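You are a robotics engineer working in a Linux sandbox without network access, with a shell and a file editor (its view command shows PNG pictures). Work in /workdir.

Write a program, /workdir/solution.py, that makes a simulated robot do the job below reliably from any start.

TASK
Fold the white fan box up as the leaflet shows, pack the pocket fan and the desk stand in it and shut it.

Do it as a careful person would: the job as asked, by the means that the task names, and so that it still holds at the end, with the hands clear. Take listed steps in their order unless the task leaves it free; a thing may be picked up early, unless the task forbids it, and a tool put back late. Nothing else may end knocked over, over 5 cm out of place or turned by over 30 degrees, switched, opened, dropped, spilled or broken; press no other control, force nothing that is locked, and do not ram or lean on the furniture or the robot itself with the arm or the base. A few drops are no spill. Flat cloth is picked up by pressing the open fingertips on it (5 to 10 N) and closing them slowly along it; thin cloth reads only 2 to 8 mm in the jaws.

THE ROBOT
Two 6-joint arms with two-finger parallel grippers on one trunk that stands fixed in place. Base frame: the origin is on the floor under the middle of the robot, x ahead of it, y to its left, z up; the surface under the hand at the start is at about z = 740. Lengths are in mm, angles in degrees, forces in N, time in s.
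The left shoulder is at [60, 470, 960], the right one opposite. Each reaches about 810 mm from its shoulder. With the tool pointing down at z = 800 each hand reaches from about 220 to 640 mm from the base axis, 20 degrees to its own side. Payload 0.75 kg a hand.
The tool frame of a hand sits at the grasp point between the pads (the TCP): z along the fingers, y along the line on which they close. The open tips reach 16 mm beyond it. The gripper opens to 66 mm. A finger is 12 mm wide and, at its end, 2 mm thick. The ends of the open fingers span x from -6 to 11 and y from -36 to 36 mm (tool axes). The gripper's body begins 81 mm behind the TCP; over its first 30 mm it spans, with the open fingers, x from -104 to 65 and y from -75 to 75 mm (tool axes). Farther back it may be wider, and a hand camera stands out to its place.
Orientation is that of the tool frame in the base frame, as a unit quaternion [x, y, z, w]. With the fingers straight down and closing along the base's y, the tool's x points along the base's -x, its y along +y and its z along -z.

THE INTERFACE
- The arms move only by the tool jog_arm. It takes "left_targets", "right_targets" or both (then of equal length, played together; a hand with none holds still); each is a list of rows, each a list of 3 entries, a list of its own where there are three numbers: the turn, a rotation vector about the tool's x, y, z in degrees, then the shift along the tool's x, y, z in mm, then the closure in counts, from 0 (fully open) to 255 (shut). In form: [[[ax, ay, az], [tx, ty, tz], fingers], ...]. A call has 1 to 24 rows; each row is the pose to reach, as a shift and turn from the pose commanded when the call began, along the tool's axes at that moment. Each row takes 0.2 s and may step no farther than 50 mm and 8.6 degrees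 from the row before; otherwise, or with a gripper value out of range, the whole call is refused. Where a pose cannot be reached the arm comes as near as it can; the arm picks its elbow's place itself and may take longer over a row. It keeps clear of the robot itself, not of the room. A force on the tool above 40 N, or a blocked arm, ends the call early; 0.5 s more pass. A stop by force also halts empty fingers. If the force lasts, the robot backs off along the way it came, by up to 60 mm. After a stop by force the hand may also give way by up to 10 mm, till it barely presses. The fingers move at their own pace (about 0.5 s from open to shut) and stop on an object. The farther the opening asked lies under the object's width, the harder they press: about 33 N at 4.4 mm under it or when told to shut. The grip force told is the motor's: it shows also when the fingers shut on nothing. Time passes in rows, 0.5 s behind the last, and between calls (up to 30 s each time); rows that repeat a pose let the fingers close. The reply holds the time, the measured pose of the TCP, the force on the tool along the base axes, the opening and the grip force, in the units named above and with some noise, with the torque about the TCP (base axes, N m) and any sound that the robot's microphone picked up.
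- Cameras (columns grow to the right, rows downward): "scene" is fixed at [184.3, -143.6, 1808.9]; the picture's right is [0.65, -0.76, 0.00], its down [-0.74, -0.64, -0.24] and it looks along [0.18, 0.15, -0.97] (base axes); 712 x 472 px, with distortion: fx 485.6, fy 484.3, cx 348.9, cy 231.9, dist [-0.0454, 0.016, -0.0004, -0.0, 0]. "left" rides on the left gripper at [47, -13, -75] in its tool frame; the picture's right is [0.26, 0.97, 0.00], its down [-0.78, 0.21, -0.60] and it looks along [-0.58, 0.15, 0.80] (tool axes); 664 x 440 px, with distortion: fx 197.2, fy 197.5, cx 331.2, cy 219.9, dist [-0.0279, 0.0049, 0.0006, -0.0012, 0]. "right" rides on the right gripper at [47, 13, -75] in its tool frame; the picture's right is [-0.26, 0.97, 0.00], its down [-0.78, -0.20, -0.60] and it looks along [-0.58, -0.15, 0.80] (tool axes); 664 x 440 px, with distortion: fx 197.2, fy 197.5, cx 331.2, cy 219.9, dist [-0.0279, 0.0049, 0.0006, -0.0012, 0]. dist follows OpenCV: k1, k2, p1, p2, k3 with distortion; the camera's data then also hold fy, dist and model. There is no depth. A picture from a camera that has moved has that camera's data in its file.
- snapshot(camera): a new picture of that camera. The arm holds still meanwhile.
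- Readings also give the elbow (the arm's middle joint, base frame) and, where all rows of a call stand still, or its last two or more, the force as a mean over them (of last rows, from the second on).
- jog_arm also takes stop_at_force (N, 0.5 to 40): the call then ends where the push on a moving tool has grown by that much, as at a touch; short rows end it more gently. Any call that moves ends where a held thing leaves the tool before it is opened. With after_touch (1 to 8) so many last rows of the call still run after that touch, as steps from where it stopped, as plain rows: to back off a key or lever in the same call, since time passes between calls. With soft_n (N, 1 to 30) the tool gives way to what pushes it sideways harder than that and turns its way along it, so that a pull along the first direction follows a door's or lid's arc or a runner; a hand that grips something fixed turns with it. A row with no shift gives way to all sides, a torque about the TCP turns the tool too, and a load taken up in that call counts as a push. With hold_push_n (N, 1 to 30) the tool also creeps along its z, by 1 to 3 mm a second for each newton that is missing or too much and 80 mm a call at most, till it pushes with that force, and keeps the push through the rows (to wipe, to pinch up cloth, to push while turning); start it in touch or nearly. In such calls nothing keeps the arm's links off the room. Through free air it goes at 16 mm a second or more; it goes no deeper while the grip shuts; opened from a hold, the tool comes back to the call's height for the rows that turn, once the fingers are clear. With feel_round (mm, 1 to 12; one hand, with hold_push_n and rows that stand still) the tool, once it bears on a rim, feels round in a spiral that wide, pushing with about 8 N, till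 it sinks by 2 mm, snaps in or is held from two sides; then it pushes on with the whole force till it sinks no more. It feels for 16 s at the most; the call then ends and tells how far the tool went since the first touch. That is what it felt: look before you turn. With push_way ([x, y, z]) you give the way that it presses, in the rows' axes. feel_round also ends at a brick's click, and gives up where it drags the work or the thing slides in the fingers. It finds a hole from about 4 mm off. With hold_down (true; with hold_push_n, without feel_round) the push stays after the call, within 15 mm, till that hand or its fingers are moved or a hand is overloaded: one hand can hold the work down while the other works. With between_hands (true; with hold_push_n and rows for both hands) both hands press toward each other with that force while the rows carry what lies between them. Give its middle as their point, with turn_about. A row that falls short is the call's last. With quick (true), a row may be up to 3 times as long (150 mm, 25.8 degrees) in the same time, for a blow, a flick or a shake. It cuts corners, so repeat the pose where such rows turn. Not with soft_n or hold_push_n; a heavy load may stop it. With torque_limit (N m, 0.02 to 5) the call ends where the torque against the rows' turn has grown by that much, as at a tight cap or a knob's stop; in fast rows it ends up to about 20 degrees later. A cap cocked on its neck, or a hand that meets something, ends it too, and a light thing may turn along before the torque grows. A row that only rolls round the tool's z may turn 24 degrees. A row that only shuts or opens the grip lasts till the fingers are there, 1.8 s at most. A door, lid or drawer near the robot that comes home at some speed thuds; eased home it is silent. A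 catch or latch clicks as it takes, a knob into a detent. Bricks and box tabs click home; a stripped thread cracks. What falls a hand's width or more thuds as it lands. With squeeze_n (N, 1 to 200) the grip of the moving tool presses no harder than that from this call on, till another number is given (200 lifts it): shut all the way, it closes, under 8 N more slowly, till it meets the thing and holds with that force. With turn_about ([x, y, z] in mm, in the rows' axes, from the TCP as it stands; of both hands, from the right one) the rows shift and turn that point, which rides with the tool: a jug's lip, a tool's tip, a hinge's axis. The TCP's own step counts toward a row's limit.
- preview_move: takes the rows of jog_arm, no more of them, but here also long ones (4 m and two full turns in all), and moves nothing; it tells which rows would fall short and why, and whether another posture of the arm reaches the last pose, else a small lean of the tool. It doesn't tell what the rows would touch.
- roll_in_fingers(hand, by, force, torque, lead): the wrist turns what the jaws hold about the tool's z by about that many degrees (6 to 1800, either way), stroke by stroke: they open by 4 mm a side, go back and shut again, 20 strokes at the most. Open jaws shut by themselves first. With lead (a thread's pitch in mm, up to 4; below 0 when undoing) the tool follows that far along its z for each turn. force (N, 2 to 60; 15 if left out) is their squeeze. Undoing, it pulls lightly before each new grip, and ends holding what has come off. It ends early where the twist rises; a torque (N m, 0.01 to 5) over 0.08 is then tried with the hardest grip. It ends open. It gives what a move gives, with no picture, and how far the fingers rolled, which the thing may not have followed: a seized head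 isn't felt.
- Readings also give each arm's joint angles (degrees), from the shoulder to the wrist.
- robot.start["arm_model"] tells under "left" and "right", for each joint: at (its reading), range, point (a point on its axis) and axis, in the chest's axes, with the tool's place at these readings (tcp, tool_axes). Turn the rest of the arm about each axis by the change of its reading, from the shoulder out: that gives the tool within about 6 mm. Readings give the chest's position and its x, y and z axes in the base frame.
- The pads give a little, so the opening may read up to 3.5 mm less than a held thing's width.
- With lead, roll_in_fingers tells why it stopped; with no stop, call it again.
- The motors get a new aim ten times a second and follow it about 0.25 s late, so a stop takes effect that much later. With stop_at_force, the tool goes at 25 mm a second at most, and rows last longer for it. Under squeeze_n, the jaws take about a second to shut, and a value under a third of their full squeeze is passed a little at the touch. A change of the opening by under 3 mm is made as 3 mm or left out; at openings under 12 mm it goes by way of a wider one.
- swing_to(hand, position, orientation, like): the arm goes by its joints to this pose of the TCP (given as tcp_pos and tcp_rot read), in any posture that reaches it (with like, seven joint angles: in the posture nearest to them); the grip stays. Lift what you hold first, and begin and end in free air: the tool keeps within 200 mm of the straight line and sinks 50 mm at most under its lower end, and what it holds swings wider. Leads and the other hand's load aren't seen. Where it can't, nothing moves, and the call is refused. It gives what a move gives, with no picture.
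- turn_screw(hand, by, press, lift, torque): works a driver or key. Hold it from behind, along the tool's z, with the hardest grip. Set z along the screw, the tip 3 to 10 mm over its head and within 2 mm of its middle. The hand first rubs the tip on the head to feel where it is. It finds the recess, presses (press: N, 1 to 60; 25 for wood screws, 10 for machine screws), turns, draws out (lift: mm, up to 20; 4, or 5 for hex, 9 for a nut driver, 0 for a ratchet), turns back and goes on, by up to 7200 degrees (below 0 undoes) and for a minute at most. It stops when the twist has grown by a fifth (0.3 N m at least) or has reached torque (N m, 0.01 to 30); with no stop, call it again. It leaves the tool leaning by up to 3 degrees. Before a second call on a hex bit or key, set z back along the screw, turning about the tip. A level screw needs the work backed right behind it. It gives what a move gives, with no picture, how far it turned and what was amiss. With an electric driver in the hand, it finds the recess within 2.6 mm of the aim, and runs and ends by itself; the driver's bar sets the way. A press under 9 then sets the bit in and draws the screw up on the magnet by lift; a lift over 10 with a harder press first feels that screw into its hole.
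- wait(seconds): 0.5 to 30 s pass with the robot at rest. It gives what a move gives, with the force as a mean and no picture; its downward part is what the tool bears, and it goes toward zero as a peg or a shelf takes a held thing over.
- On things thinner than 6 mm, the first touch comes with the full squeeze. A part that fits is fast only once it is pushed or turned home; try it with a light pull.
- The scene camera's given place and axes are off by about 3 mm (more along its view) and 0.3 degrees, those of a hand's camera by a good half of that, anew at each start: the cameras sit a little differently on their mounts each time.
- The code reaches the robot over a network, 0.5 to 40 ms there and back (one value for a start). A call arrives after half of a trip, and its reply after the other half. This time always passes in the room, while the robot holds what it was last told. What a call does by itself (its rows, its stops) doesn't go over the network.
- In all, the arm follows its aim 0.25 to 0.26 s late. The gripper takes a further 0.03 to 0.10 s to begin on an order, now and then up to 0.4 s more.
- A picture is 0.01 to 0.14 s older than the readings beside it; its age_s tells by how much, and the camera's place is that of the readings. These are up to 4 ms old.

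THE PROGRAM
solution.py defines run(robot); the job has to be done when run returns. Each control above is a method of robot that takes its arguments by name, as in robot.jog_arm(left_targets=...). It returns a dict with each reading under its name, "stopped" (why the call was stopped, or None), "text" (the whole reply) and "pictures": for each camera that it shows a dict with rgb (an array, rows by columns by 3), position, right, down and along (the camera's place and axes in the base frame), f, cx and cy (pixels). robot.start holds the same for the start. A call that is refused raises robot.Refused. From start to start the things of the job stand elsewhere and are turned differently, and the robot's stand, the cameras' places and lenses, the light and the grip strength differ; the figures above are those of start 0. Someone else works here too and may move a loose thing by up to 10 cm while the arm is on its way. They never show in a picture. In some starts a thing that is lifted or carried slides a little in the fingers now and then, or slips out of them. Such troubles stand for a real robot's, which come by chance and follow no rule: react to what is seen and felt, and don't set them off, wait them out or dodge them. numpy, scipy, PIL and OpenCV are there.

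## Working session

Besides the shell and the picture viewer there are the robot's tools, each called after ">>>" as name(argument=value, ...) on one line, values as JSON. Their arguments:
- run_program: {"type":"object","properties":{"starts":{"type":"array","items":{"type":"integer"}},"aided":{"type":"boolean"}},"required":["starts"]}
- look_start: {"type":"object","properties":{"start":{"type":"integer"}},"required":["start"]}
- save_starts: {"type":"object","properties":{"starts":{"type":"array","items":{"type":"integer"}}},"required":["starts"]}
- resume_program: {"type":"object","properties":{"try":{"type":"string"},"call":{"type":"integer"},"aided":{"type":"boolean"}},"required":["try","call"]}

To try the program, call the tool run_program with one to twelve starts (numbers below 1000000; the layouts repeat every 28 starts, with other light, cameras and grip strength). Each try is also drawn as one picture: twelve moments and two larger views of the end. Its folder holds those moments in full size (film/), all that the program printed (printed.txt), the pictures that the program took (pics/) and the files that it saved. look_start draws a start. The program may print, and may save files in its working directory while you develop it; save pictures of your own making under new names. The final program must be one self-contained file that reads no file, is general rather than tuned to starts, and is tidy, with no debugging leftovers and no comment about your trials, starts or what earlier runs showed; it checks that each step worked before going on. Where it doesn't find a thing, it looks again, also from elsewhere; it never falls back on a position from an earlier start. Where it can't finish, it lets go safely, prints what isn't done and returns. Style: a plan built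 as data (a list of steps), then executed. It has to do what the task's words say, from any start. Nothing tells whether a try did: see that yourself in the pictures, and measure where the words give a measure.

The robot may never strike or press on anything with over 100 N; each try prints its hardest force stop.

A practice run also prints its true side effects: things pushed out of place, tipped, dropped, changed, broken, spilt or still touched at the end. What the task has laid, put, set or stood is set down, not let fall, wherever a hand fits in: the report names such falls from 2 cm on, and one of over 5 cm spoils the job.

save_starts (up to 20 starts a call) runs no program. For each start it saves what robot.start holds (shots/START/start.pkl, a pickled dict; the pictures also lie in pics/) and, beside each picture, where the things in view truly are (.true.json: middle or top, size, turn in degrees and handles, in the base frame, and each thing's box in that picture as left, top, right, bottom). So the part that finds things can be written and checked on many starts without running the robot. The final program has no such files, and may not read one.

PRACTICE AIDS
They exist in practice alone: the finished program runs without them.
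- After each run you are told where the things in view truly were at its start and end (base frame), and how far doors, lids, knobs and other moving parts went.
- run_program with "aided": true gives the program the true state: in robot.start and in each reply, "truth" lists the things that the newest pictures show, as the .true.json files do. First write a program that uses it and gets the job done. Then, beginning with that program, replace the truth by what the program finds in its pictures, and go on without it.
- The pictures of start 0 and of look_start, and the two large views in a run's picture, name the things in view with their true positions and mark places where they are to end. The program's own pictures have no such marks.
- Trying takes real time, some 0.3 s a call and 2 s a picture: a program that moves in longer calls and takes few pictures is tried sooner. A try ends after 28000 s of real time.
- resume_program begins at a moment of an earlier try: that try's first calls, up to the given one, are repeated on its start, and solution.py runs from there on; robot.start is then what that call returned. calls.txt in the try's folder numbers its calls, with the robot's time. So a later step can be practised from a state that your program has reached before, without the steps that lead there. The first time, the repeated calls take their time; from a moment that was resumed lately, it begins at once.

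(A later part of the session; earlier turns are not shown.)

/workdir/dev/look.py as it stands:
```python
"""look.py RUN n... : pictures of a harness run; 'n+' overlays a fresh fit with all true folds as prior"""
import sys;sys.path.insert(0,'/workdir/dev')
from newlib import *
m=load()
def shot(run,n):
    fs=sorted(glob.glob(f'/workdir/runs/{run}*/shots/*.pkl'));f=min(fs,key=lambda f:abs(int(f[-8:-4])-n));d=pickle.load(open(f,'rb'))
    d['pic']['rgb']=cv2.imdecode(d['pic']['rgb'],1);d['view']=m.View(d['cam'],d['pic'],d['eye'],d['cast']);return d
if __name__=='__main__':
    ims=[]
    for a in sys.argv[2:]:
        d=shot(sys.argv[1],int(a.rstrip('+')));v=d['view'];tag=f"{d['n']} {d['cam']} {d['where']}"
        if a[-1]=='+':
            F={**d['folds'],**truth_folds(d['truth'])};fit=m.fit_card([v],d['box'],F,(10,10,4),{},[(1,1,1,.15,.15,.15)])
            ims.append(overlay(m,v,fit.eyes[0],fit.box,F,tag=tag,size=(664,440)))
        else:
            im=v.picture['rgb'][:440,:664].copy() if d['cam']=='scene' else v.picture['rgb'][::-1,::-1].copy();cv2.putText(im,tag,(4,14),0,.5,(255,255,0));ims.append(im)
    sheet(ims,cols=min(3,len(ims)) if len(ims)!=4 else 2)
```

>>> run_program(starts=[16,22,5,0,1], aided=true)

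```text
start 16: the program ran to its end; ended at 1145 s after 722 calls; force stops 1, the hardest at 40 N; side effects: none; picture: runs/087_start16/film.png
truly, at the start (base frame, mm): white fan box middle [391.0, -114.0, 741.0], turned -171.0 degrees; pocket fan middle [446.0, 211.0, 751.0], turned -7.0 degrees; white fan box inside top [391.0, -115.0, 743.0], turned -171.0 degrees; desk stand middle [584.0, -444.0, 748.0], turned 8.0 degrees; white fan box lid flap middle [429.0, -368.0, 741.0], turned to -0.0 degrees (shut 90.0, open 0.0); white fan box lid middle [417.0, -288.0, 741.0], turned to -0.0 degrees (shut 90.0, open 0.0); white fan box inner wall middle [369.0, 35.0, 741.0], turned to -0.0 degrees (shut 90.0, open 0.0); white fan box wall top middle [373.0, 6.0, 741.0], turned to -0.0 degrees (shut 90.0, open 0.0); white fan box right front ear middle [226.0, -47.0, 741.0], turned to -0.0 degrees (shut 90.0, open 0.0); white fan box front wall middle [377.0, -24.0, 741.0], turned to -0.0 degrees (shut 90.0, open 0.0); white fan box left lid wing middle [557.0, -270.0, 741.0], turned to 0.0 degrees (shut 90.0, open 0.0); white fan box back wall middle [404.0, -203.0, 741.0], turned to -0.0 degrees (shut 90.0, open 0.0); white fan box right lid wing middle [277.0, -312.0, 741.0], turned to 0.0 degrees (shut 90.0, open 0.0); white fan box right side middle [239.0, -136.0, 741.0], turned to 0.0 degrees (shut 90.0, open 0.0); white fan box left back ear middle [555.0, -180.0, 741.0], turned to 0.0 degrees (shut 90.0, open 0.0); white fan box right back ear middle [253.0, -225.0, 741.0], turned to 0.0 degrees (shut 90.0, open 0.0)
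truly, at the end (base frame, mm): white fan box middle [400.0, 30.0, 742.0], turned -170.0 degrees; pocket fan middle [435.0, 30.0, 754.0], turned 9.0 degrees; white fan box inside top [401.0, 28.0, 743.0], turned -170.0 degrees; desk stand middle [584.0, -444.0, 748.0], turned 8.0 degrees; white fan box lid flap middle [442.0, -216.0, 759.0], turned to 51.0 degrees (shut 90.0, open 0.0); white fan box right lid wing middle [313.0, -167.0, 761.0], turned to 99.2 degrees (shut 90.0, open 0.0); white fan box wall top middle [390.0, 90.0, 795.0], turned to 87.6 degrees (shut 90.0, open 0.0); white fan box lid middle [429.0, -144.0, 742.0], turned to 0.1 degrees (shut 90.0, open 0.0); white fan box front wall middle [390.0, 93.0, 768.0], turned to 89.5 degrees (shut 90.0, open 0.0); white fan box inner wall middle [391.0, 86.0, 769.0], turned to 91.6 degrees (shut 90.0, open 0.0); white fan box right back ear middle [314.0, -45.0, 768.0], turned to 91.1 degrees (shut 90.0, open 0.0); white fan box left lid wing middle [546.0, -127.0, 761.0], turned to 101.9 degrees (shut 90.0, open 0.0); white fan box back wall middle [415.0, -60.0, 741.0], turned to -0.0 degrees (shut 90.0, open 0.0); white fan box right side middle [275.0, 9.0, 768.0], turned to 89.4 degrees (shut 90.0, open 0.0)
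truly, parts that move: white fan box lid flap turns from 90 (shut) to 0 (open) degrees: -0 at the start, -0 to 94.9 on the way, 51 at the end; white fan box lid turns from 90 (shut) to 0 (open) degrees: -0 at the start, -0.4 to 4.2 on the way, 0.1 at the end; white fan box inner wall turns from 90 (shut) to 0 (open) degrees: -0 at the start, -0 to 131.8 on the way, 91.6 at the end; white fan box wall top turns from 90 (shut) to 0 (open) degrees: -0 at the start, -0 to 91.7 on the way, 87.6 at the end; white fan box right front ear turns from 90 (shut) to 0 (open) degrees: -0 at the start, -25 to 149.8 on the way, 89.6 at the end; white fan box front wall turns from 90 (shut) to 0 (open) degrees: -0 at the start, -0.1 to 90.6 on the way, 89.5 at the end; white fan box left lid wing turns from 90 (shut) to 0 (open) degrees: 0 at the start, 0 to 172 on the way, 101.9 at the end; white fan box back wall turns from 90 (shut) to 0 (open) degrees: -0 at the start, -0 to 0.9 on the way, -0 at the end

start 22: the program ran to its end; ended at 1172 s after 742 calls; force stops 1, the hardest at 40 N; side effects: none; picture: runs/087_start22/film.png
truly, at the start (base frame, mm): white fan box middle [445.0, 54.0, 741.0], turned 167.0 degrees; pocket fan middle [448.0, 418.0, 751.0], turned 18.0 degrees; white fan box inside top [445.0, 53.0, 743.0], turned 167.0 degrees; desk stand middle [614.0, -264.0, 748.0], turned 168.0 degrees; white fan box right lid wing middle [268.0, -89.0, 741.0], turned to 0.0 degrees (shut 90.0, open 0.0); white fan box lid middle [406.0, -118.0, 741.0], turned to -0.0 degrees (shut 90.0, open 0.0); white fan box back wall middle [425.0, -34.0, 741.0], turned to -0.0 degrees (shut 90.0, open 0.0); white fan box right back ear middle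 [276.0, 0.0, 741.0], turned to 0.0 degrees (shut 90.0, open 0.0); white fan box lid flap middle [388.0, -197.0, 741.0], turned to -0.0 degrees (shut 90.0, open 0.0); white fan box right side middle [296.0, 88.0, 741.0], turned to 0.0 degrees (shut 90.0, open 0.0); white fan box right front ear middle [316.0, 176.0, 741.0], turned to -0.0 degrees (shut 90.0, open 0.0); white fan box left lid wing middle [544.0, -152.0, 741.0], turned to 0.0 degrees (shut 90.0, open 0.0); white fan box inner wall middle [479.0, 201.0, 741.0], turned to -0.0 degrees (shut 90.0, open 0.0); white fan box wall top middle [472.0, 172.0, 741.0], turned to -0.0 degrees (shut 90.0, open 0.0); white fan box left back ear middle [575.0, -67.0, 741.0], turned to 0.0 degrees (shut 90.0, open 0.0); white fan box front wall middle [466.0, 143.0, 741.0], turned to -0.0 degrees (shut 90.0, open 0.0)
truly, at the end (base frame, mm): white fan box middle [406.0, 24.0, 741.0], turned -170.0 degrees; pocket fan middle [434.0, 23.0, 754.0], turned 9.0 degrees; white fan box inside top [406.0, 22.0, 743.0], turned -170.0 degrees; desk stand middle [324.0, 9.0, 751.0], turned 158.0 degrees; white fan box lid flap middle [444.0, -197.0, 840.0], turned to 44.4 degrees (shut 90.0, open 0.0); white fan box wall top middle [396.0, 84.0, 795.0], turned to 89.8 degrees (shut 90.0, open 0.0); white fan box front wall middle [395.0, 87.0, 768.0], turned to 89.5 degrees (shut 90.0, open 0.0); white fan box inner wall middle [396.0, 80.0, 769.0], turned to 89.5 degrees (shut 90.0, open 0.0); white fan box lid middle [434.0, -138.0, 792.0], turned to 0.1 degrees (shut 90.0, open 0.0); white fan box right lid wing middle [315.0, -152.0, 810.0], turned to 99.3 degrees (shut 90.0, open 0.0); white fan box left lid wing middle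 [550.0, -112.0, 810.0], turned to 99.6 degrees (shut 90.0, open 0.0); white fan box left side middle [531.0, 45.0, 768.0], turned to 90.2 degrees (shut 90.0, open 0.0); white fan box right side middle [281.0, 2.0, 768.0], turned to 90.2 degrees (shut 90.0, open 0.0); white fan box back wall middle [421.0, -63.0, 753.0], turned to 26.6 degrees (shut 90.0, open 0.0); white fan box left back ear middle [512.0, -19.0, 768.0], turned to 92.7 degrees (shut 90.0, open 0.0); white fan box right back ear middle [320.0, -52.0, 768.0], turned to 90.2 degrees (shut 90.0, open 0.0)
truly, parts that move: white fan box right lid wing turns from 90 (shut) to 0 (open) degrees: 0 at the start, 0 to 172 on the way, 99.3 at the end; white fan box lid turns from 90 (shut) to 0 (open) degrees: -0 at the start, -0.2 to 9.1 on the way, 0.1 at the end; white fan box back wall turns from 90 (shut) to 0 (open) degrees: -0 at the start, -0.3 to 59.8 on the way, 26.6 at the end; white fan box right back ear turns from 90 (shut) to 0 (open) degrees: 0 at the start, -23.2 to 158.4 on the way, 90.2 at the end; white fan box lid flap turns from 90 (shut) to 0 (open) degrees: -0 at the start, -0 to 79 on the way, 44.4 at the end; white fan box right side turns from 90 (shut) to 0 (open) degrees: 0 at the start, 0 to 144.6 on the way, 90.2 at the end; white fan box right front ear turns from 90 (shut) to 0 (open) degrees: -0 at the start, -23.2 to 151.2 on the way, 89.6 at the end; white fan box left lid wing turns from 90 (shut) to 0 (open) degrees: 0 at the start, 0 to 172 on the way, 99.6 at the end

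start 5: the program ran to its end; ended at 959 s after 607 calls; force stops 0; side effects: none; picture: runs/087_start5/film.png
truly, at the start (base frame, mm): white fan box middle [393.0, 70.0, 741.0], turned 172.0 degrees; pocket fan middle [554.0, 352.0, 751.0], turned 129.0 degrees; white fan box inside top [393.0, 69.0, 743.0], turned 172.0 degrees; desk stand middle [405.0, -326.0, 748.0], turned -73.0 degrees; white fan box inner wall middle [413.0, 219.0, 741.0], turned to -0.0 degrees (shut 90.0, open 0.0); white fan box wall top middle [409.0, 190.0, 741.0], turned to -0.0 degrees (shut 90.0, open 0.0); white fan box front wall middle [405.0, 160.0, 741.0], turned to -0.0 degrees (shut 90.0, open 0.0); white fan box lid middle [370.0, -104.0, 741.0], turned to -0.0 degrees (shut 90.0, open 0.0); white fan box lid flap middle [359.0, -185.0, 741.0], turned to -0.0 degrees (shut 90.0, open 0.0); white fan box right lid wing middle [229.0, -89.0, 741.0], turned to 0.0 degrees (shut 90.0, open 0.0); white fan box right front ear middle [253.0, 180.0, 741.0], turned to -0.0 degrees (shut 90.0, open 0.0); white fan box back wall middle [381.0, -20.0, 741.0], turned to -0.0 degrees (shut 90.0, open 0.0); white fan box right back ear middle [229.0, 1.0, 741.0], turned to 0.0 degrees (shut 90.0, open 0.0); white fan box left front ear middle [556.0, 139.0, 741.0], turned to -0.0 degrees (shut 90.0, open 0.0); white fan box left lid wing middle [510.0, -126.0, 741.0], turned to 0.0 degrees (shut 90.0, open 0.0); white fan box right side middle [241.0, 90.0, 741.0], turned to 0.0 degrees (shut 90.0, open 0.0)
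truly, at the end (base frame, mm): white fan box middle [403.0, 33.0, 741.0], turned -170.0 degrees; pocket fan middle [433.0, 31.0, 754.0], turned -171.0 degrees; white fan box inside top [403.0, 32.0, 743.0], turned -170.0 degrees; desk stand middle [322.0, 20.0, 751.0], turned -84.0 degrees; white fan box lid flap middle [442.0, -186.0, 840.0], turned to 46.0 degrees (shut 90.0, open 0.0); white fan box wall top middle [392.0, 94.0, 795.0], turned to 90.2 degrees (shut 90.0, open 0.0); white fan box front wall middle [392.0, 97.0, 768.0], turned to 89.5 degrees (shut 90.0, open 0.0); white fan box inner wall middle [393.0, 90.0, 768.0], turned to 89.0 degrees (shut 90.0, open 0.0); white fan box lid middle [432.0, -128.0, 792.0], turned to 0.2 degrees (shut 90.0, open 0.0); white fan box left lid wing middle [548.0, -102.0, 811.0], turned to 99.6 degrees (shut 90.0, open 0.0); white fan box right lid wing middle [314.0, -143.0, 811.0], turned to 99.4 degrees (shut 90.0, open 0.0); white fan box left side middle [528.0, 56.0, 768.0], turned to 89.7 degrees (shut 90.0, open 0.0); white fan box right side middle [278.0, 11.0, 768.0], turned to 89.7 degrees (shut 90.0, open 0.0); white fan box left back ear middle [509.0, -8.0, 768.0], turned to 92.0 degrees (shut 90.0, open 0.0); white fan box back wall middle [418.0, -53.0, 753.0], turned to 26.7 degrees (shut 90.0, open 0.0); white fan box right back ear middle [318.0, -43.0, 768.0], turned to 90.2 degrees (shut 90.0, open 0.0)
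truly, parts that move: white fan box inner wall turns from 90 (shut) to 0 (open) degrees: -0 at the start, -0.1 to 128.2 on the way, 89 at the end; white fan box wall top turns from 90 (shut) to 0 (open) degrees: -0 at the start, -1.8 to 93.5 on the way, 90.2 at the end; white fan box front wall turns from 90 (shut) to 0 (open) degrees: -0 at the start, -0.1 to 90.6 on the way, 89.5 at the end; white fan box lid turns from 90 (shut) to 0 (open) degrees: -0 at the start, -0.1 to 7.3 on the way, 0.2 at the end; white fan box lid flap turns from 90 (shut) to 0 (open) degrees: -0 at the start, -0 to 84.8 on the way, 46 at the end; white fan box right lid wing turns from 90 (shut) to 0 (open) degrees: 0 at the start, 0 to 171.4 on the way, 99.4 at the end; white fan box right front ear turns from 90 (shut) to 0 (open) degrees: -0 at the start, -26.7 to 149.7 on the way, 89.6 at the end; white fan box back wall turns from 90 (shut) to 0 (open) degrees: -0 at the start, -0 to 59.7 on the way, 26.7 at the end

start 0: the program ran to its end; ended at 1024 s after 645 calls; force stops 0; side effects: none; picture: runs/087_start0/film.png
truly, at the start (base frame, mm): white fan box middle [358.0, 27.0, 741.0], turned 155.0 degrees; pocket fan middle [408.0, 374.0, 751.0], turned -42.0 degrees; white fan box inside top [357.0, 25.0, 743.0], turned 155.0 degrees; desk stand middle [502.0, -345.0, 748.0], turned -103.0 degrees; white fan box inner wall middle [421.0, 163.0, 741.0], turned to -0.0 degrees (shut 90.0, open 0.0); white fan box wall top middle [408.0, 136.0, 741.0], turned to -0.0 degrees (shut 90.0, open 0.0); white fan box front wall middle [396.0, 109.0, 741.0], turned to -0.0 degrees (shut 90.0, open 0.0); white fan box right front ear middle [257.0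, 173.0, 741.0], turned to -0.0 degrees (shut 90.0, open 0.0); white fan box right side middle [219.0, 91.0, 741.0], turned to 0.0 degrees (shut 90.0, open 0.0); white fan box left front ear middle [534.0, 44.0, 741.0], turned to -0.0 degrees (shut 90.0, open 0.0); white fan box back wall middle [320.0, -56.0, 741.0], turned to -0.0 degrees (shut 90.0, open 0.0); white fan box lid middle [284.0, -133.0, 741.0], turned to -0.0 degrees (shut 90.0, open 0.0); white fan box right lid wing middle [154.0, -77.0, 741.0], turned to 0.0 degrees (shut 90.0, open 0.0); white fan box lid flap middle [250.0, -207.0, 741.0], turned to -0.0 degrees (shut 90.0, open 0.0); white fan box right back ear middle [181.0, 9.0, 741.0], turned to 0.0 degrees (shut 90.0, open 0.0); white fan box left side middle [497.0, -38.0, 741.0], turned to 0.0 degrees (shut 90.0, open 0.0)
truly, at the end (base frame, mm): white fan box middle [408.0, 28.0, 741.0], turned -170.0 degrees; pocket fan middle [437.0, 31.0, 754.0], turned 13.0 degrees; white fan box inside top [408.0, 26.0, 743.0], turned -170.0 degrees; desk stand middle [324.0, 13.0, 751.0], turned -113.0 degrees; white fan box lid flap middle [446.0, -188.0, 844.0], turned to 51.8 degrees (shut 90.0, open 0.0); white fan box wall top middle [397.0, 88.0, 794.0], turned to 90.8 degrees (shut 90.0, open 0.0); white fan box front wall middle [397.0, 91.0, 768.0], turned to 89.5 degrees (shut 90.0, open 0.0); white fan box inner wall middle [398.0, 84.0, 768.0], turned to 88.4 degrees (shut 90.0, open 0.0); white fan box lid middle [436.0, -133.0, 794.0], turned to -0.1 degrees (shut 90.0, open 0.0); white fan box right lid wing middle [318.0, -147.0, 813.0], turned to 98.9 degrees (shut 90.0, open 0.0); white fan box left lid wing middle [552.0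, -105.0, 813.0], turned to 99.5 degrees (shut 90.0, open 0.0); white fan box left side middle [532.0, 50.0, 768.0], turned to 90.2 degrees (shut 90.0, open 0.0); white fan box right side middle [283.0, 6.0, 768.0], turned to 89.7 degrees (shut 90.0, open 0.0); white fan box back wall middle [423.0, -58.0, 754.0], turned to 28.1 degrees (shut 90.0, open 0.0); white fan box left back ear middle [514.0, -14.0, 768.0], turned to 92.1 degrees (shut 90.0, open 0.0); white fan box right back ear middle [323.0, -49.0, 768.0], turned to 90.3 degrees (shut 90.0, open 0.0)
truly, parts that move: white fan box inner wall turns from 90 (shut) to 0 (open) degrees: -0 at the start, -0.2 to 126.1 on the way, 88.4 at the end; white fan box wall top turns from 90 (shut) to 0 (open) degrees: -0 at the start, -0.1 to 94 on the way, 90.8 at the end; white fan box front wall turns from 90 (shut) to 0 (open) degrees: -0 at the start, -0.2 to 90.6 on the way, 89.5 at the end; white fan box right front ear turns from 90 (shut) to 0 (open) degrees: -0 at the start, -24.4 to 151.8 on the way, 89.6 at the end; white fan box right side turns from 90 (shut) to 0 (open) degrees: 0 at the start, 0 to 145 on the way, 89.7 at the end; white fan box left front ear turns from 90 (shut) to 0 (open) degrees: -0 at the start, -56.7 to 154.6 on the way, 89.6 at the end; white fan box back wall turns from 90 (shut) to 0 (open) degrees: -0 at the start, -0.9 to 62.8 on the way, 28.1 at the end; white fan box lid turns from 90 (shut) to 0 (open) degrees: -0 at the start, -0.1 to 4.8 on the way, -0.1 at the end

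start 1: the program ran to its end; ended at 995 s after 643 calls; force stops 0; side effects: none; picture: runs/087_start1/film.png
truly, at the start (base frame, mm): white fan box middle [415.0, -42.0, 741.0], turned 178.0 degrees; pocket fan middle [498.0, 366.0, 751.0], turned 101.0 degrees; white fan box inside top [415.0, -43.0, 743.0], turned 178.0 degrees; desk stand middle [467.0, -378.0, 748.0], turned 8.0 degrees; white fan box lid middle [410.0, -218.0, 741.0], turned to -0.0 degrees (shut 90.0, open 0.0); white fan box inner wall middle [419.0, 108.0, 741.0], turned to -0.0 degrees (shut 90.0, open 0.0); white fan box right front ear middle [265.0, 53.0, 741.0], turned to -0.0 degrees (shut 90.0, open 0.0); white fan box lid flap middle [407.0, -299.0, 741.0], turned to -0.0 degrees (shut 90.0, open 0.0); white fan box wall top middle [418.0, 79.0, 741.0], turned to -0.0 degrees (shut 90.0, open 0.0); white fan box front wall middle [418.0, 49.0, 741.0], turned to -0.0 degrees (shut 90.0, open 0.0); white fan box back wall middle [412.0, -132.0, 741.0], turned to -0.0 degrees (shut 90.0, open 0.0); white fan box right lid wing middle [268.0, -217.0, 741.0], turned to 0.0 degrees (shut 90.0, open 0.0); white fan box right side middle [262.0, -37.0, 741.0], turned to 0.0 degrees (shut 90.0, open 0.0); white fan box left lid wing middle [551.0, -225.0, 741.0], turned to 0.0 degrees (shut 90.0, open 0.0); white fan box right back ear middle [259.0, -127.0, 741.0], turned to 0.0 degrees (shut 90.0, open 0.0); white fan box left back ear middle [565.0, -136.0, 741.0], turned to 0.0 degrees (shut 90.0, open 0.0)
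truly, at the end (base frame, mm): white fan box middle [402.0, 32.0, 741.0], turned -171.0 degrees; pocket fan middle [433.0, 31.0, 754.0], turned -170.0 degrees; white fan box inside top [402.0, 30.0, 743.0], turned -171.0 degrees; desk stand middle [320.0, 19.0, 751.0], turned -2.0 degrees; white fan box lid flap middle [438.0, -183.0, 843.0], turned to 58.0 degrees (shut 90.0, open 0.0); white fan box wall top middle [392.0, 92.0, 795.0], turned to 85.3 degrees (shut 90.0, open 0.0); white fan box front wall middle [392.0, 95.0, 768.0], turned to 89.5 degrees (shut 90.0, open 0.0); white fan box inner wall middle [393.0, 88.0, 769.0], turned to 93.9 degrees (shut 90.0, open 0.0); white fan box lid middle [429.0, -129.0, 793.0], turned to 0.1 degrees (shut 90.0, open 0.0); white fan box left lid wing middle [546.0, -104.0, 812.0], turned to 97.4 degrees (shut 90.0, open 0.0); white fan box right lid wing middle [310.0, -143.0, 812.0], turned to 97.9 degrees (shut 90.0, open 0.0); white fan box right side middle [277.0, 11.0, 768.0], turned to 89.1 degrees (shut 90.0, open 0.0); white fan box left side middle [527.0, 53.0, 768.0], turned to 89.1 degrees (shut 90.0, open 0.0); white fan box back wall middle [417.0, -55.0, 754.0], turned to 27.5 degrees (shut 90.0, open 0.0); white fan box right back ear middle [316.0, -43.0, 768.0], turned to 92.7 degrees (shut 90.0, open 0.0); white fan box left back ear middle [508.0, -12.0, 768.0], turned to 90.6 degrees (shut 90.0, open 0.0)
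truly, parts that move: white fan box lid turns from 90 (shut) to 0 (open) degrees: -0 at the start, -0.1 to 5.4 on the way, 0.1 at the end; white fan box inner wall turns from 90 (shut) to 0 (open) degrees: -0 at the start, -0 to 131.3 on the way, 93.9 at the end; white fan box right front ear turns from 90 (shut) to 0 (open) degrees: -0 at the start, -27.1 to 150 on the way, 89.6 at the end; white fan box lid flap turns from 90 (shut) to 0 (open) degrees: -0 at the start, -0 to 104.2 on the way, 58 at the end; white fan box wall top turns from 90 (shut) to 0 (open) degrees: -0 at the start, -0 to 89.2 on the way, 85.3 at the end; white fan box front wall turns from 90 (shut) to 0 (open) degrees: -0 at the start, -0.1 to 90.6 on the way, 89.5 at the end; white fan box back wall turns from 90 (shut) to 0 (open) degrees: -0 at the start, -0.1 to 61.1 on the way, 27.5 at the end; white fan box right lid wing turns from 90 (shut) to 0 (open) degrees: 0 at the start, 0 to 170.3 on the way, 97.9 at the end
```

```bash
cd /workdir; for d in runs/087*; do echo "# $d"; grep -E "!!|>> (stopped|someone|Some)" $d/out.txt | cut -c1-200; grep -oE "^[0-9]+ == [0-9]+|[A-Za-z]+\*=[-0-9]+/[-0-9]+" $d/out.txt | sed -E 's/^([0-9]+) == ([0-9]+)/[\2@\1]/' | grep -vE "e\*=-?[0-9]{1,2}/-[0-9]|e\*=-?[0-9]/" | tr '\n' ' ' | sed 's/\*//g'; echo; done
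```

```text
# runs/087_start0
281 >> stopped in row 5 (left hand): the held thing left the tool; the commanded pose is now the measured one
281 !! trouble pinch_up:123 stopped in row 5 (left hand): the held thing left the tool; the commanded pose is now the measured one
[0@0] [1@39] [2@43] Fs=14/13 Fs=91/91 [3@97] Ns=16/14 Ns=86/86 [4@149] Ffe=88/88 [5@178] Nfe=86/87 [6@196] Fbe=92/93 [7@215] Nbe=90/91 [8@233] Fs=92/92 [9@248] Ns=87/87 [10@263] inner=6/7 inner=11/13 inner=13/13 inner=11/13 inner=34/31 [11@359] front=46/45 [12@382] front=52/51 inner=57/53 [13@404] front=90/90 rim=90/93 inner=90/86 [14@446] Fw=17/16 Fw=100/100 [15@482] Nw=18/18 Nw=99/99 [16@528] flap=6/7 flap=18/21 flap=50/52 [17@582] [18@605] [19@624] back=26/28 
# runs/087_start1
[0@0] [1@39] [2@43] Fs=15/14 Fs=87/87 [3@111] Ns=14/15 Ns=86/87 [4@162] Ffe=86/87 [5@193] Nfe=85/86 [6@212] Fbe=91/92 [7@231] Nbe=93/93 [8@250] Fs=88/88 [9@265] Ns=88/88 [10@280] inner=9/9 inner=28/25 [11@318] front=45/45 [12@341] front=41/40 inner=54/49 [13@363] front=90/90 rim=90/88 inner=90/91 [14@405] Fw=4/5 Fw=18/19 Fw=98/98 [15@457] Nw=18/17 Nw=98/98 [16@504] flap=6/5 flap=17/19 flap=43/45 flap=43/45 flap=54/58 [17@580] [18@603] [19@622] back=25/28 
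# runs/087_start16
239 !! trouble fold_ear:206 a pose was out of reach
549 >> stopped in row 2 (left hand): the force on the tool passed its limit at 40 N (the readings are from after the stop); the commanded pose is now the measured one
549 !! trouble pinch_up:114 stopped in row 2 (left hand): the force on the tool passed its limit at 40 N (the readings are from after the stop); the commanded pose is now the measured one
615 !! trouble pack_fan:435 the fan does not lie in its place in the box
649 !! trouble locate:114 the fan was not found
683 !! trouble locate:114 the fan was not found
717 !! trouble locate:114 the fan was not found
722 !! FAILED the fan was not found
[0@0] [1@39] [2@55] Fs=14/15 Fs=87/87 [3@109] Ns=13/15 Ns=86/86 [4@163] Ffe=89/89 [5@194] Nfe=85/85 [6@212] Fbe=91/92 [7@231] Nbe=91/92 [8@277] Fs=88/88 [9@292] Ns=87/87 [10@307] inner=10/8 inner=35/31 [11@346] front=45/44 [12@369] front=36/36 inner=58/56 [13@391] front=90/90 rim=90/91 inner=90/88 [14@434] Fw=5/5 Fw=19/19 Fw=102/102 [15@491] Nw=17/17 Nw=99/99 [16@536] flap=-1/0 flap=15/17 flap=49/51 [17@596] 
# runs/087_start22
376 >> stopped in row 3 (right hand): the force on the tool passed its limit at 40 N (the readings are from after the stop); the commanded pose is now the measured one
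376 !! trouble roll_front:315 stopped in row 3 (right hand): the force on the tool passed its limit at 40 N (the readings are from after the stop); the commanded pose is now the measured one
[0@0] [1@39] [2@55] Fs=16/14 Fs=87/87 [3@108] Ns=15/14 Ns=86/86 [4@163] Ffe=90/89 [5@193] Nfe=87/87 [6@212] Fbe=92/94 [7@231] Nbe=90/91 [8@249] Fs=88/88 [9@264] Ns=86/87 [10@279] inner=7/8 inner=32/26 [11@316] front=45/44 [12@339] front=53/51 inner=60/54 [13@361] front=51/52 rim=25/8 inner=45/63 front=90/90 rim=90/93 inner=90/86 [14@428] Fw=6/6 Fw=19/20 Fw=100/100 [15@483] Nw=18/17 Nw=99/99 [16@531] flap=2/0 flap=6/6 flap=17/20 flap=28/30 flap=28/30 flap=30/31 flap=29/31 flap=36/37 flap=35/37 flap=43/44 [17@679] [18@702] [19@721] back=26/27 
# runs/087_start5
349 !! trouble glance:97 the box is no longer where it was
[0@0] [1@39] [2@43] Fs=15/14 Fs=88/88 [3@97] Ns=15/15 Ns=86/87 [4@151] Ffe=89/90 [5@182] Nfe=84/85 [6@200] Fbe=92/93 [7@219] Nbe=90/90 [8@237] Fs=90/89 [9@252] Ns=88/87 [10@267] inner=6/8 inner=10/13 inner=33/33 [11@320] front=106/45 [12@343] front=45/44 inner=34/33 front=37/37 inner=54/53 [13@380] front=90/90 rim=90/92 inner=90/87 [14@423] Fw=11/11 Fw=100/100 [15@460] Nw=17/17 Nw=99/99 [16@508] flap=16/16 flap=46/46 [17@544] [18@567] [19@586] back=25/27 
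```

```bash
cd /workdir; cat > dev/w <<'E'
#!/bin/bash
# dev/w RUN FROM TO : compact call lines
cd /workdir; dev/v $1 $2 $3 | grep -v ">> [^s]" | sed -E 's/ (fan|stand)@\[[^]]*\][-0-9]*( tilt[0-9]+)?//g; s/ \. / /; s/\| ([0-9]+),([-0-9]+),74[12],/|\1,\2,/' | cut -c1-${W:-170}
E
chmod +x dev/w; dev/w 087_start22 579 594; dev/w 087_start22 496 509 | grep -E "pinch|surv"; dev/w 087_start22 485 495 | grep -E "pinch|surv"
```

```text
## runs/087_start22
579 pinch_up:120 r:6.1,-255.8,3.0 e1.3,-0.8,-0.3 w46 p0,0,-20 F0,-0,24 |403,27,9
580 pinch_up:121 r:7.3,-252.0,15.5 e2.4,-1.8,-1.7 w42 p-0,2,-20 F1,-4,22 |403,27,9 flap=42
581 pinch_up:122 |403,27,9
582 pinch_up:123 r:6.3,-256.9,12.2 e1.4,-3.3,1.2 w38 p0,0,0 F5,2,-4 |403,27,9 flap=27
583 pinch_up:126 r:5.6,-256.6,71.7 e0.7,-0.4,0.4 w66 p0,0,0 F8,5,-3 |403,27,9 flap=20
584 survey:82 r:0.2,-270.5,169.5 e0.2,-0.5,-0.5 w66 p0,0,0 F-9,-1,-0 |403,27,9
586 survey  403.1,30.3,9.8 d 1.3,-0.0,-0.0 n432 s0.92 err 0.1,3.3,0.8 lid=4/-0 flap*=17/20 Fbe=96/93 Nfe=86/90 Nbe=97/90
587 bend_over:153 r:5.5,-258.0,101.5 e0.7,-0.6,-0.5 w66 p0,0,0 F-6,-2,1 |403,27,9
588 glance right 401.1,30.3,9.9 d -2.0,0.3,0.2 n103 s0.90 err -1.9,3.3,0.9
589 bend_over:155 r:5.5,-258.8,28.9 e0.6,-1.4,1.4 w66 p0,0,0 F1,0,3 |403,27,9
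590 bend_over:156 r:5.5,-259.2,9.5 e0.7,-1.8,0.0 w66 p0,0,0 F2,0,4 |403,27,9
591 bend_over:157 r:10.8,-231.8,34.2 e6.0,-14.8,-0.5 w66 p-0,2,1 F-3,-6,-6 |403,27,9 lid=5 flap=36
592 bend_over:158 r:8.1,-207.9,37.4 e3.3,-8.7,-0.3 w66 p-0,2,-0 F-6,-7,2 |403,27,9 back=4 flap=59
593 bend_over:159 r:7.5,-202.2,38.3 e2.6,-3.0,0.6 w66 p-0,7,-1 F-7,-7,3 |403,27,9 lid=8 back=6
594 bend_over:159 r:6.8,-200.5,38.3 e2.0,-1.3,0.6 w66 p-0,8,-1 F-4,-6,2 |403,27,9
500 pinch_up:108 r:-135.9,-185.3,97.2 e4.1,0.9,2.3 w66 p0,0,0 F7,3,-3 |403,26,9
502 pinch_up:110 r:-139.8,-185.8,25.2 e0.2,0.4,0.4 w66 p0,0,0 F2,2,4 |403,26,9
503 pinch_up:111 r:-140.8,-185.6,9.4 e-0.8,0.6,-0.5 w66 p0,0,0 F2,1,2 |403,26,9
504 pinch_up:112 r:-139.0,-185.0,11.8 e1.1,1.2,2.0 w66 p0,0,0 F3,3,-5 |403,26,9
505 pinch_up:112 r:-140.5,-187.4,9.6 e-0.5,-1.2,-0.3 w66 p0,0,0 F-3,-2,1 |403,26,9
506 pinch_up:112 r:-140.0,-187.2,9.5 e0.1,-1.0,-0.3 w66 p0,0,0 F-0,0,-1 |403,26,9
507 pinch_up:113 r:-140.2,-185.6,2.7 e-0.2,0.5,0.0 w66 p0,0,-6 F-7,-4,14 |403,26,9
508 pinch_up:114 r:-140.4,-185.4,2.9 e-0.4,0.8,0.2 w49 p3,-0,-6 F-7,-5,20 |403,26,9
509 pinch_up:118 r:-141.5,-185.8,3.1 e-1.1,0.4,0.0 w47 p0,0,-20 F-2,-1,30 |403,26,9
492 survey:82 l:0.0,110.5,169.4 e-0.0,0.5,-0.6 w64 p0,0,0 F6,-7,-2 r:-0.9,-109.1,168.1 e-0.8,0.9,-1.9 w66 p0,0,0 F-8,-5,0 |403,26,9
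495 survey  400.1,29.9,9.4 d 0.1,-0.1,-0.6 n499 s0.81 err -2.9,3.9,0.4 Nfe=86/90
```

```bash
cd /workdir; dev/w 087_start0 273 283| grep -E "pinch|surv";  dev/w 087_start0 291 322 | grep -vE "glance|survey:"
```

```text
273 pinch_up:112 l:-30.5,147.7,9.1 e-0.5,-0.8,0.5 w66 p0,0,0 F5,-3,-6 |401,31,-7
274 pinch_up:112 l:-29.0,147.5,10.0 e1.1,-1.0,1.5 w66 p0,0,0 F2,-2,0 |401,31,-7
275 pinch_up:113 l:-31.7,149.2,2.1 e-1.7,0.8,0.7 w65 p0,0,-6 F-7,6,16 |401,31,-7
276 pinch_up:114 l:-31.5,147.2,2.2 e-1.5,-1.3,0.8 w57 p-0,-3,-6 F-7,7,13 |401,31,-7
277 pinch_up:118 l:-31.5,147.9,1.8 e-1.5,0.8,0.2 w56 p0,0,-20 F-1,0,27 |401,31,-7
278 pinch_up:120 l:-31.4,147.9,1.8 e-1.4,0.8,0.2 w56 p0,0,-20 F-0,1,28 |401,31,-7
279 pinch_up:121 l:-31.4,143.4,16.1 e-1.4,0.0,-0.8 w55 p-0,-2,-20 F-6,9,28 |401,31,-7 inner=19 rim=14
280 pinch_up:122 |401,31,-7 inner=22 rim=12
281 pinch_up:123 l:-31.1,151.0,11.2 e-1.1,4.8,1.1 w46 p0,0,0 F-2,1,4 |401,31,-7 inner=13 rim=5
281 !! trouble pinch_up:123 stopped in row 5 (left hand): the held thing left the tool; the commanded pose is now the measured one
282 pinch_up:126 l:-31.1,143.3,68.7 e-1.1,-0.5,-1.3 w66 p0,0,0 F9,-5,-3 |402,26,-7 inner=7 rim=0
283 survey:82 l:-2.2,109.8,165.9 e-2.2,-0.2,-4.1 w66 p0,0,0 F-8,4,-1 |402,26,-7
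## runs/087_start0
291 pinch_up:112 l:-31.6,149.8,6.6 e-1.5,1.3,-1.6 w66 p0,0,0 F-0,0,-4 |402,26,-7
292 pinch_up:112 l:-30.2,149.3,7.4 e-0.2,0.8,-0.8 w66 p0,0,0 F2,-1,-4 |402,26,-7
293 pinch_up:113 l:-31.7,149.7,2.2 e-1.7,1.3,1.2 w66 p0,0,-6 F-7,4,16 |402,26,-7
294 pinch_up:114 l:-30.6,151.0,2.1 e-0.5,2.6,1.1 w54 p-0,-3,-6 F-5,6,16 |403,29,-7
295 pinch_up:118 l:-30.6,151.5,2.0 e-0.6,0.5,0.7 w54 p0,0,-20 F1,-2,31 |403,29,-7
296 pinch_up:120 l:-30.5,152.5,2.0 e-0.5,1.5,0.6 w53 p0,0,-20 F2,-1,32 |403,29,-7
297 pinch_up:121 l:-30.3,148.4,15.7 e-0.3,1.0,-0.6 w51 p-0,-2,-20 F-8,9,27 |403,29,-7 inner=30 rim=9
298 pinch_up:122 |403,29,-7
299 pinch_up:123 l:-29.3,153.1,10.5 e0.7,3.0,0.6 w46 p0,0,0 F5,-2,-2 |403,28,-7 inner=21 rim=3
300 pinch_up:126 l:-29.9,151.5,70.7 e0.1,2.6,0.7 w65 p0,0,0 F8,-5,-4 |403,28,-7 inner=13 rim=2
303 survey  400.8,27.1,-7.3 d 1.0,1.5,-0.7 n463 s0.89 err -2.2,-0.9,-0.3 inner*=11/13 Fbe=89/93
304 bend_over:153 l:31.5,157.2,97.7 e-1.9,4.2,-3.3 w65 p0,0,0 F-8,5,0 |403,28,-7
306 bend_over:155 l:34.0,156.3,26.2 e0.5,3.3,-0.3 w65 p0,0,0 F1,0,3 |403,28,-7
307 bend_over:156 l:34.3,156.3,8.4 e1.0,3.2,-0.1 w66 p0,0,0 F0,1,7 |403,28,-7
308 bend_over:157 l:37.0,115.6,39.9 e3.6,7.4,-0.3 w66 p-0,-2,1 F-9,8,1 |401,15,-9 inner=20 rim=7 front=10
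309 bend_over:158 l:38.8,101.8,43.8 e5.4,9.0,-0.2 w66 p-0,-2,0 F-7,8,1 |399,4,-10 inner=22
310 bend_over:159 l:36.7,95.7,45.5 e3.3,2.9,1.5 w66 p-0,-7,0 F-7,7,1 |396,-1,-10 rim=8
311 bend_over:159 l:35.9,93.5,46.0 e2.5,0.7,2.0 w66 p-0,-8,0 F-7,8,-0 |396,-3,-10
312 bend_over:162 |394,-5,-10
313 bend_over:161 l:34.6,90.9,46.3 e1.2,-2.0,2.3 w66 p-0,-8,0 F-4,6,2 |394,-6,-10
314 bend_over:162 |394,-6,-10
315 bend_over:164 l:32.4,149.4,87.7 e-1.0,4.6,0.1 w65 p0,0,0 F0,-1,-5 |394,-5,-10 inner=13 rim=1 front=-0
316 fold_panel:182 r:-33.0,-3.1,107.5 e-0.2,-0.4,-2.5 w6 p0,0,0 F-0,-0,-4 |394,-6,-10
```

```bash
cd /workdir; grep -hE " hold:12 " runs/087*/out.txt | sed -E 's/.* ([lr]):([-0-9]+)\.[0-9],([-0-9]+).* (p[^ ]*) (F[^ ]*).*/\1 \2,\3 \4 \5/' | awk '{k=$1" "int($2/20)","int($3/12)" "$3; split($4,a,","); s[k]=s[k]" "a[3]} END{for(k in s)print k":"s[k]}' | sort; dev/w 087_start16 539 549 | grep -E "hold|:11[2-4]"; dev/w 087_start22 364 376 | grep -v glance;  dev/w 087_start16 237 239
```

```text
l -2,0 p0,0,-22: 30 32 23 27 28
l 0,0 p0,0,-22: 29 29 32 24 32 31 28 28 25 28 31 30 31 34 29 30 34 34 28 23 26 27 27 23
l 2,0 p0,0,-22: 36 33 26 26 26 26
r -1,0 p0,0,-22: 31 32 32 27 28 27 24 28 26 28 25 25 26 30 28 29 27 30 25 30 29 34 31
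r -2,0 p0,0,-22: 26 32 29 28 27 29 33 27 28 30 29 28 30 26 32
r 2,0 p0,0,-22: 30 29 25 26 25 28 32 27 25 28 28 31 26 26 28
539 hold:11 l:-2.3,-4.9,29.4 e-2.3,-0.0,0.3 w7 p0,0,0 F2,-2,3 |400,27,9
540 hold:12 l:-2.9,-3.7,3.3 e-2.9,1.1,-0.8 w7 p0,0,-22 F-6,10,30 |400,27,9
545 pinch_up:112 r:5.6,-251.1,13.6 e0.8,1.6,3.7 w66 p0,0,0 F3,2,-6 |400,27,9
546 pinch_up:112 r:4.5,-252.0,10.7 e-0.3,0.7,0.8 w66 p0,0,0 F-2,1,2 |400,27,9
547 pinch_up:112 r:4.1,-252.2,9.8 e-0.7,0.5,-0.1 w66 p0,0,0 F0,-0,3 |400,27,9
548 pinch_up:113 r:3.4,-252.4,4.0 e-1.5,0.3,1.4 w66 p0,0,-6 F-6,-1,19 |401,27,9
549 pinch_up:114 r:5.1,-256.2,4.3 e0.3,-3.4,1.7 w48 p-0,3,-6 F0,-2,3 |401,27,9
549 !! trouble pinch_up:114 stopped in row 2 (left hand): the force on the tool passed its limit at 40 N (the readings are from after the stop); the commanded pose is now
## runs/087_start22
364 hold:11 r:-31.2,-8.0,27.8 e-1.2,0.1,-3.1 w5 p0,0,0 F-2,-3,3 |403,31,-8
365 hold:12 r:-28.5,-7.7,5.8 e1.5,0.4,-0.0 w5 p0,0,-22 F-4,-6,27 |403,31,-8
366 lay_inner_over:288 l:35.2,160.9,127.2 e1.8,-2.1,1.9 w66 p0,0,0 F-7,4,2 |403,31,-8
368 lay_inner_over:290 l:34.3,162.5,88.1 e0.8,-0.5,1.1 w66 p0,0,0 F1,-1,3 |403,31,-8
369 lay_inner_over:291 l:34.9,118.4,89.3 e1.4,-2.0,2.5 w66 p-0,-1,-0 F-7,6,2 |403,31,-8
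370 lay_inner_over:291 l:34.7,103.4,88.2 e1.2,0.5,1.3 w66 p-0,-1,-2 F-7,7,2 |403,31,-8 inner=60 front=60
371 lay_inner_over:291 l:33.9,81.9,81.3 e0.4,0.4,-0.7 w66 p-1,-1,-4 F-7,7,2 |403,31,-8 inner=68 rim=10 front=71
372 lay_inner_over:291 l:34.2,66.6,69.0 e0.7,2.1,-2.3 w66 p-1,-1,-5 F-7,8,4 |403,32,-8 Nfe=88 inner=78 rim=12 front=80
373 lay_inner_over:291 l:34.1,60.6,60.7 e0.7,0.1,-1.9 w66 p-1,-1,-5 F-5,7,4 |403,32,-8 inner=84 front=85
374 lay_inner_over:291 l:31.9,61.8,44.7 e-1.6,2.4,-4.3 w66 p-1,1,-5 F1,1,6 |403,32,-8 inner=103 rim=16
375 lay_inner_over:291 l:32.2,63.6,39.4 e-1.2,1.5,-2.6 w66 p-1,2,-4 F3,-2,6 |403,32,-8 inner=111 front=87
376 >> stopped in row 3 (right hand): the force on the tool passed its limit at 40 N (the readings are from after the stop); the commanded pose is now the measured one
376 roll_front:315 l:31.7,54.6,34.9 e-1.7,1.1,1.2 w46 p0,3,-5 F11,-10,-1 r:-28.5,-7.0,5.7 e1.5,1.1,-0.1 w5 p-0,-2,-22 F-1,-1,3 |403,32,-7 inner=116
376 !! trouble roll_front:315 stopped in row 3 (right hand): the force on the tool passed its limit at 40 N (the readings are from after the stop); the commanded pose is 
## runs/087_start16
237 glance right 394.9,30.7,-6.6 d 0.6,-0.9,-0.1 n135 s0.90 err -0.1,1.7,0.4
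238 fold_ear:205 r:-126.7,-103.5,66.3 e-0.2,-0.8,0.2 w57 p0,0,0 F1,1,3 |395,29,-7
239 fold_ear:206 r:-127.9,-104.4,21.4 e-1.3,-1.7,6.3 w57 p0,0,0 F0,2,3 |395,29,-7
239 !! trouble fold_ear:206 a pose was out of reach
```

```bash
cd /workdir; dev/w 087_start16 611 616; ulimit -v 2500000; export OMP_NUM_THREADS=1; python3 dev/look.py 087_start16 613 614 615; cp /tmp/m.png /tmp/a.png;  python3 dev/look.py 087_start5 341+ 342+ 343+; python3 -c "
import cv2,numpy as np
cv2.imwrite('/tmp/m.png',cv2.resize(np.vstack([cv2.imread('/tmp/a.png'),cv2.imread('/tmp/m.png')]),None,fx=.8,fy=.8,interpolation=cv2.INTER_AREA))"
```

```text
## runs/087_start16
611 set_down:401 l:42.2,-8.2,90.1 e1.2,-1.2,1.3 w39 p0,0,0 F0,-1,-5 |400,30,10
612 survey:82 l:0.1,110.8,170.7 e0.1,0.8,0.7 w64 p0,0,0 F6,-6,-3 r:-0.4,-107.2,170.7 e-0.4,2.8,0.7 w66 p0,0,0 F-9,-5,-2 |400,30,10
615 survey  399.3,34.8,9.8 d -3.8,-0.2,1.1 n513 s0.81 err -0.7,4.8,-0.2
615 find fan 3 0.80 436,36,10 true 435,30,9
615 !! trouble pack_fan:435 the fan does not lie in its place in the box
616 let_go:44 l:5.5,111.1,170.7 e-0.4,1.0,0.7 w64 p0,0,0 F5,-7,-2 r:1.5,-106.9,171.0 e-0.2,3.0,1.0 w66 p0,0,0 F-8,-5,-1 |400,30,10
```

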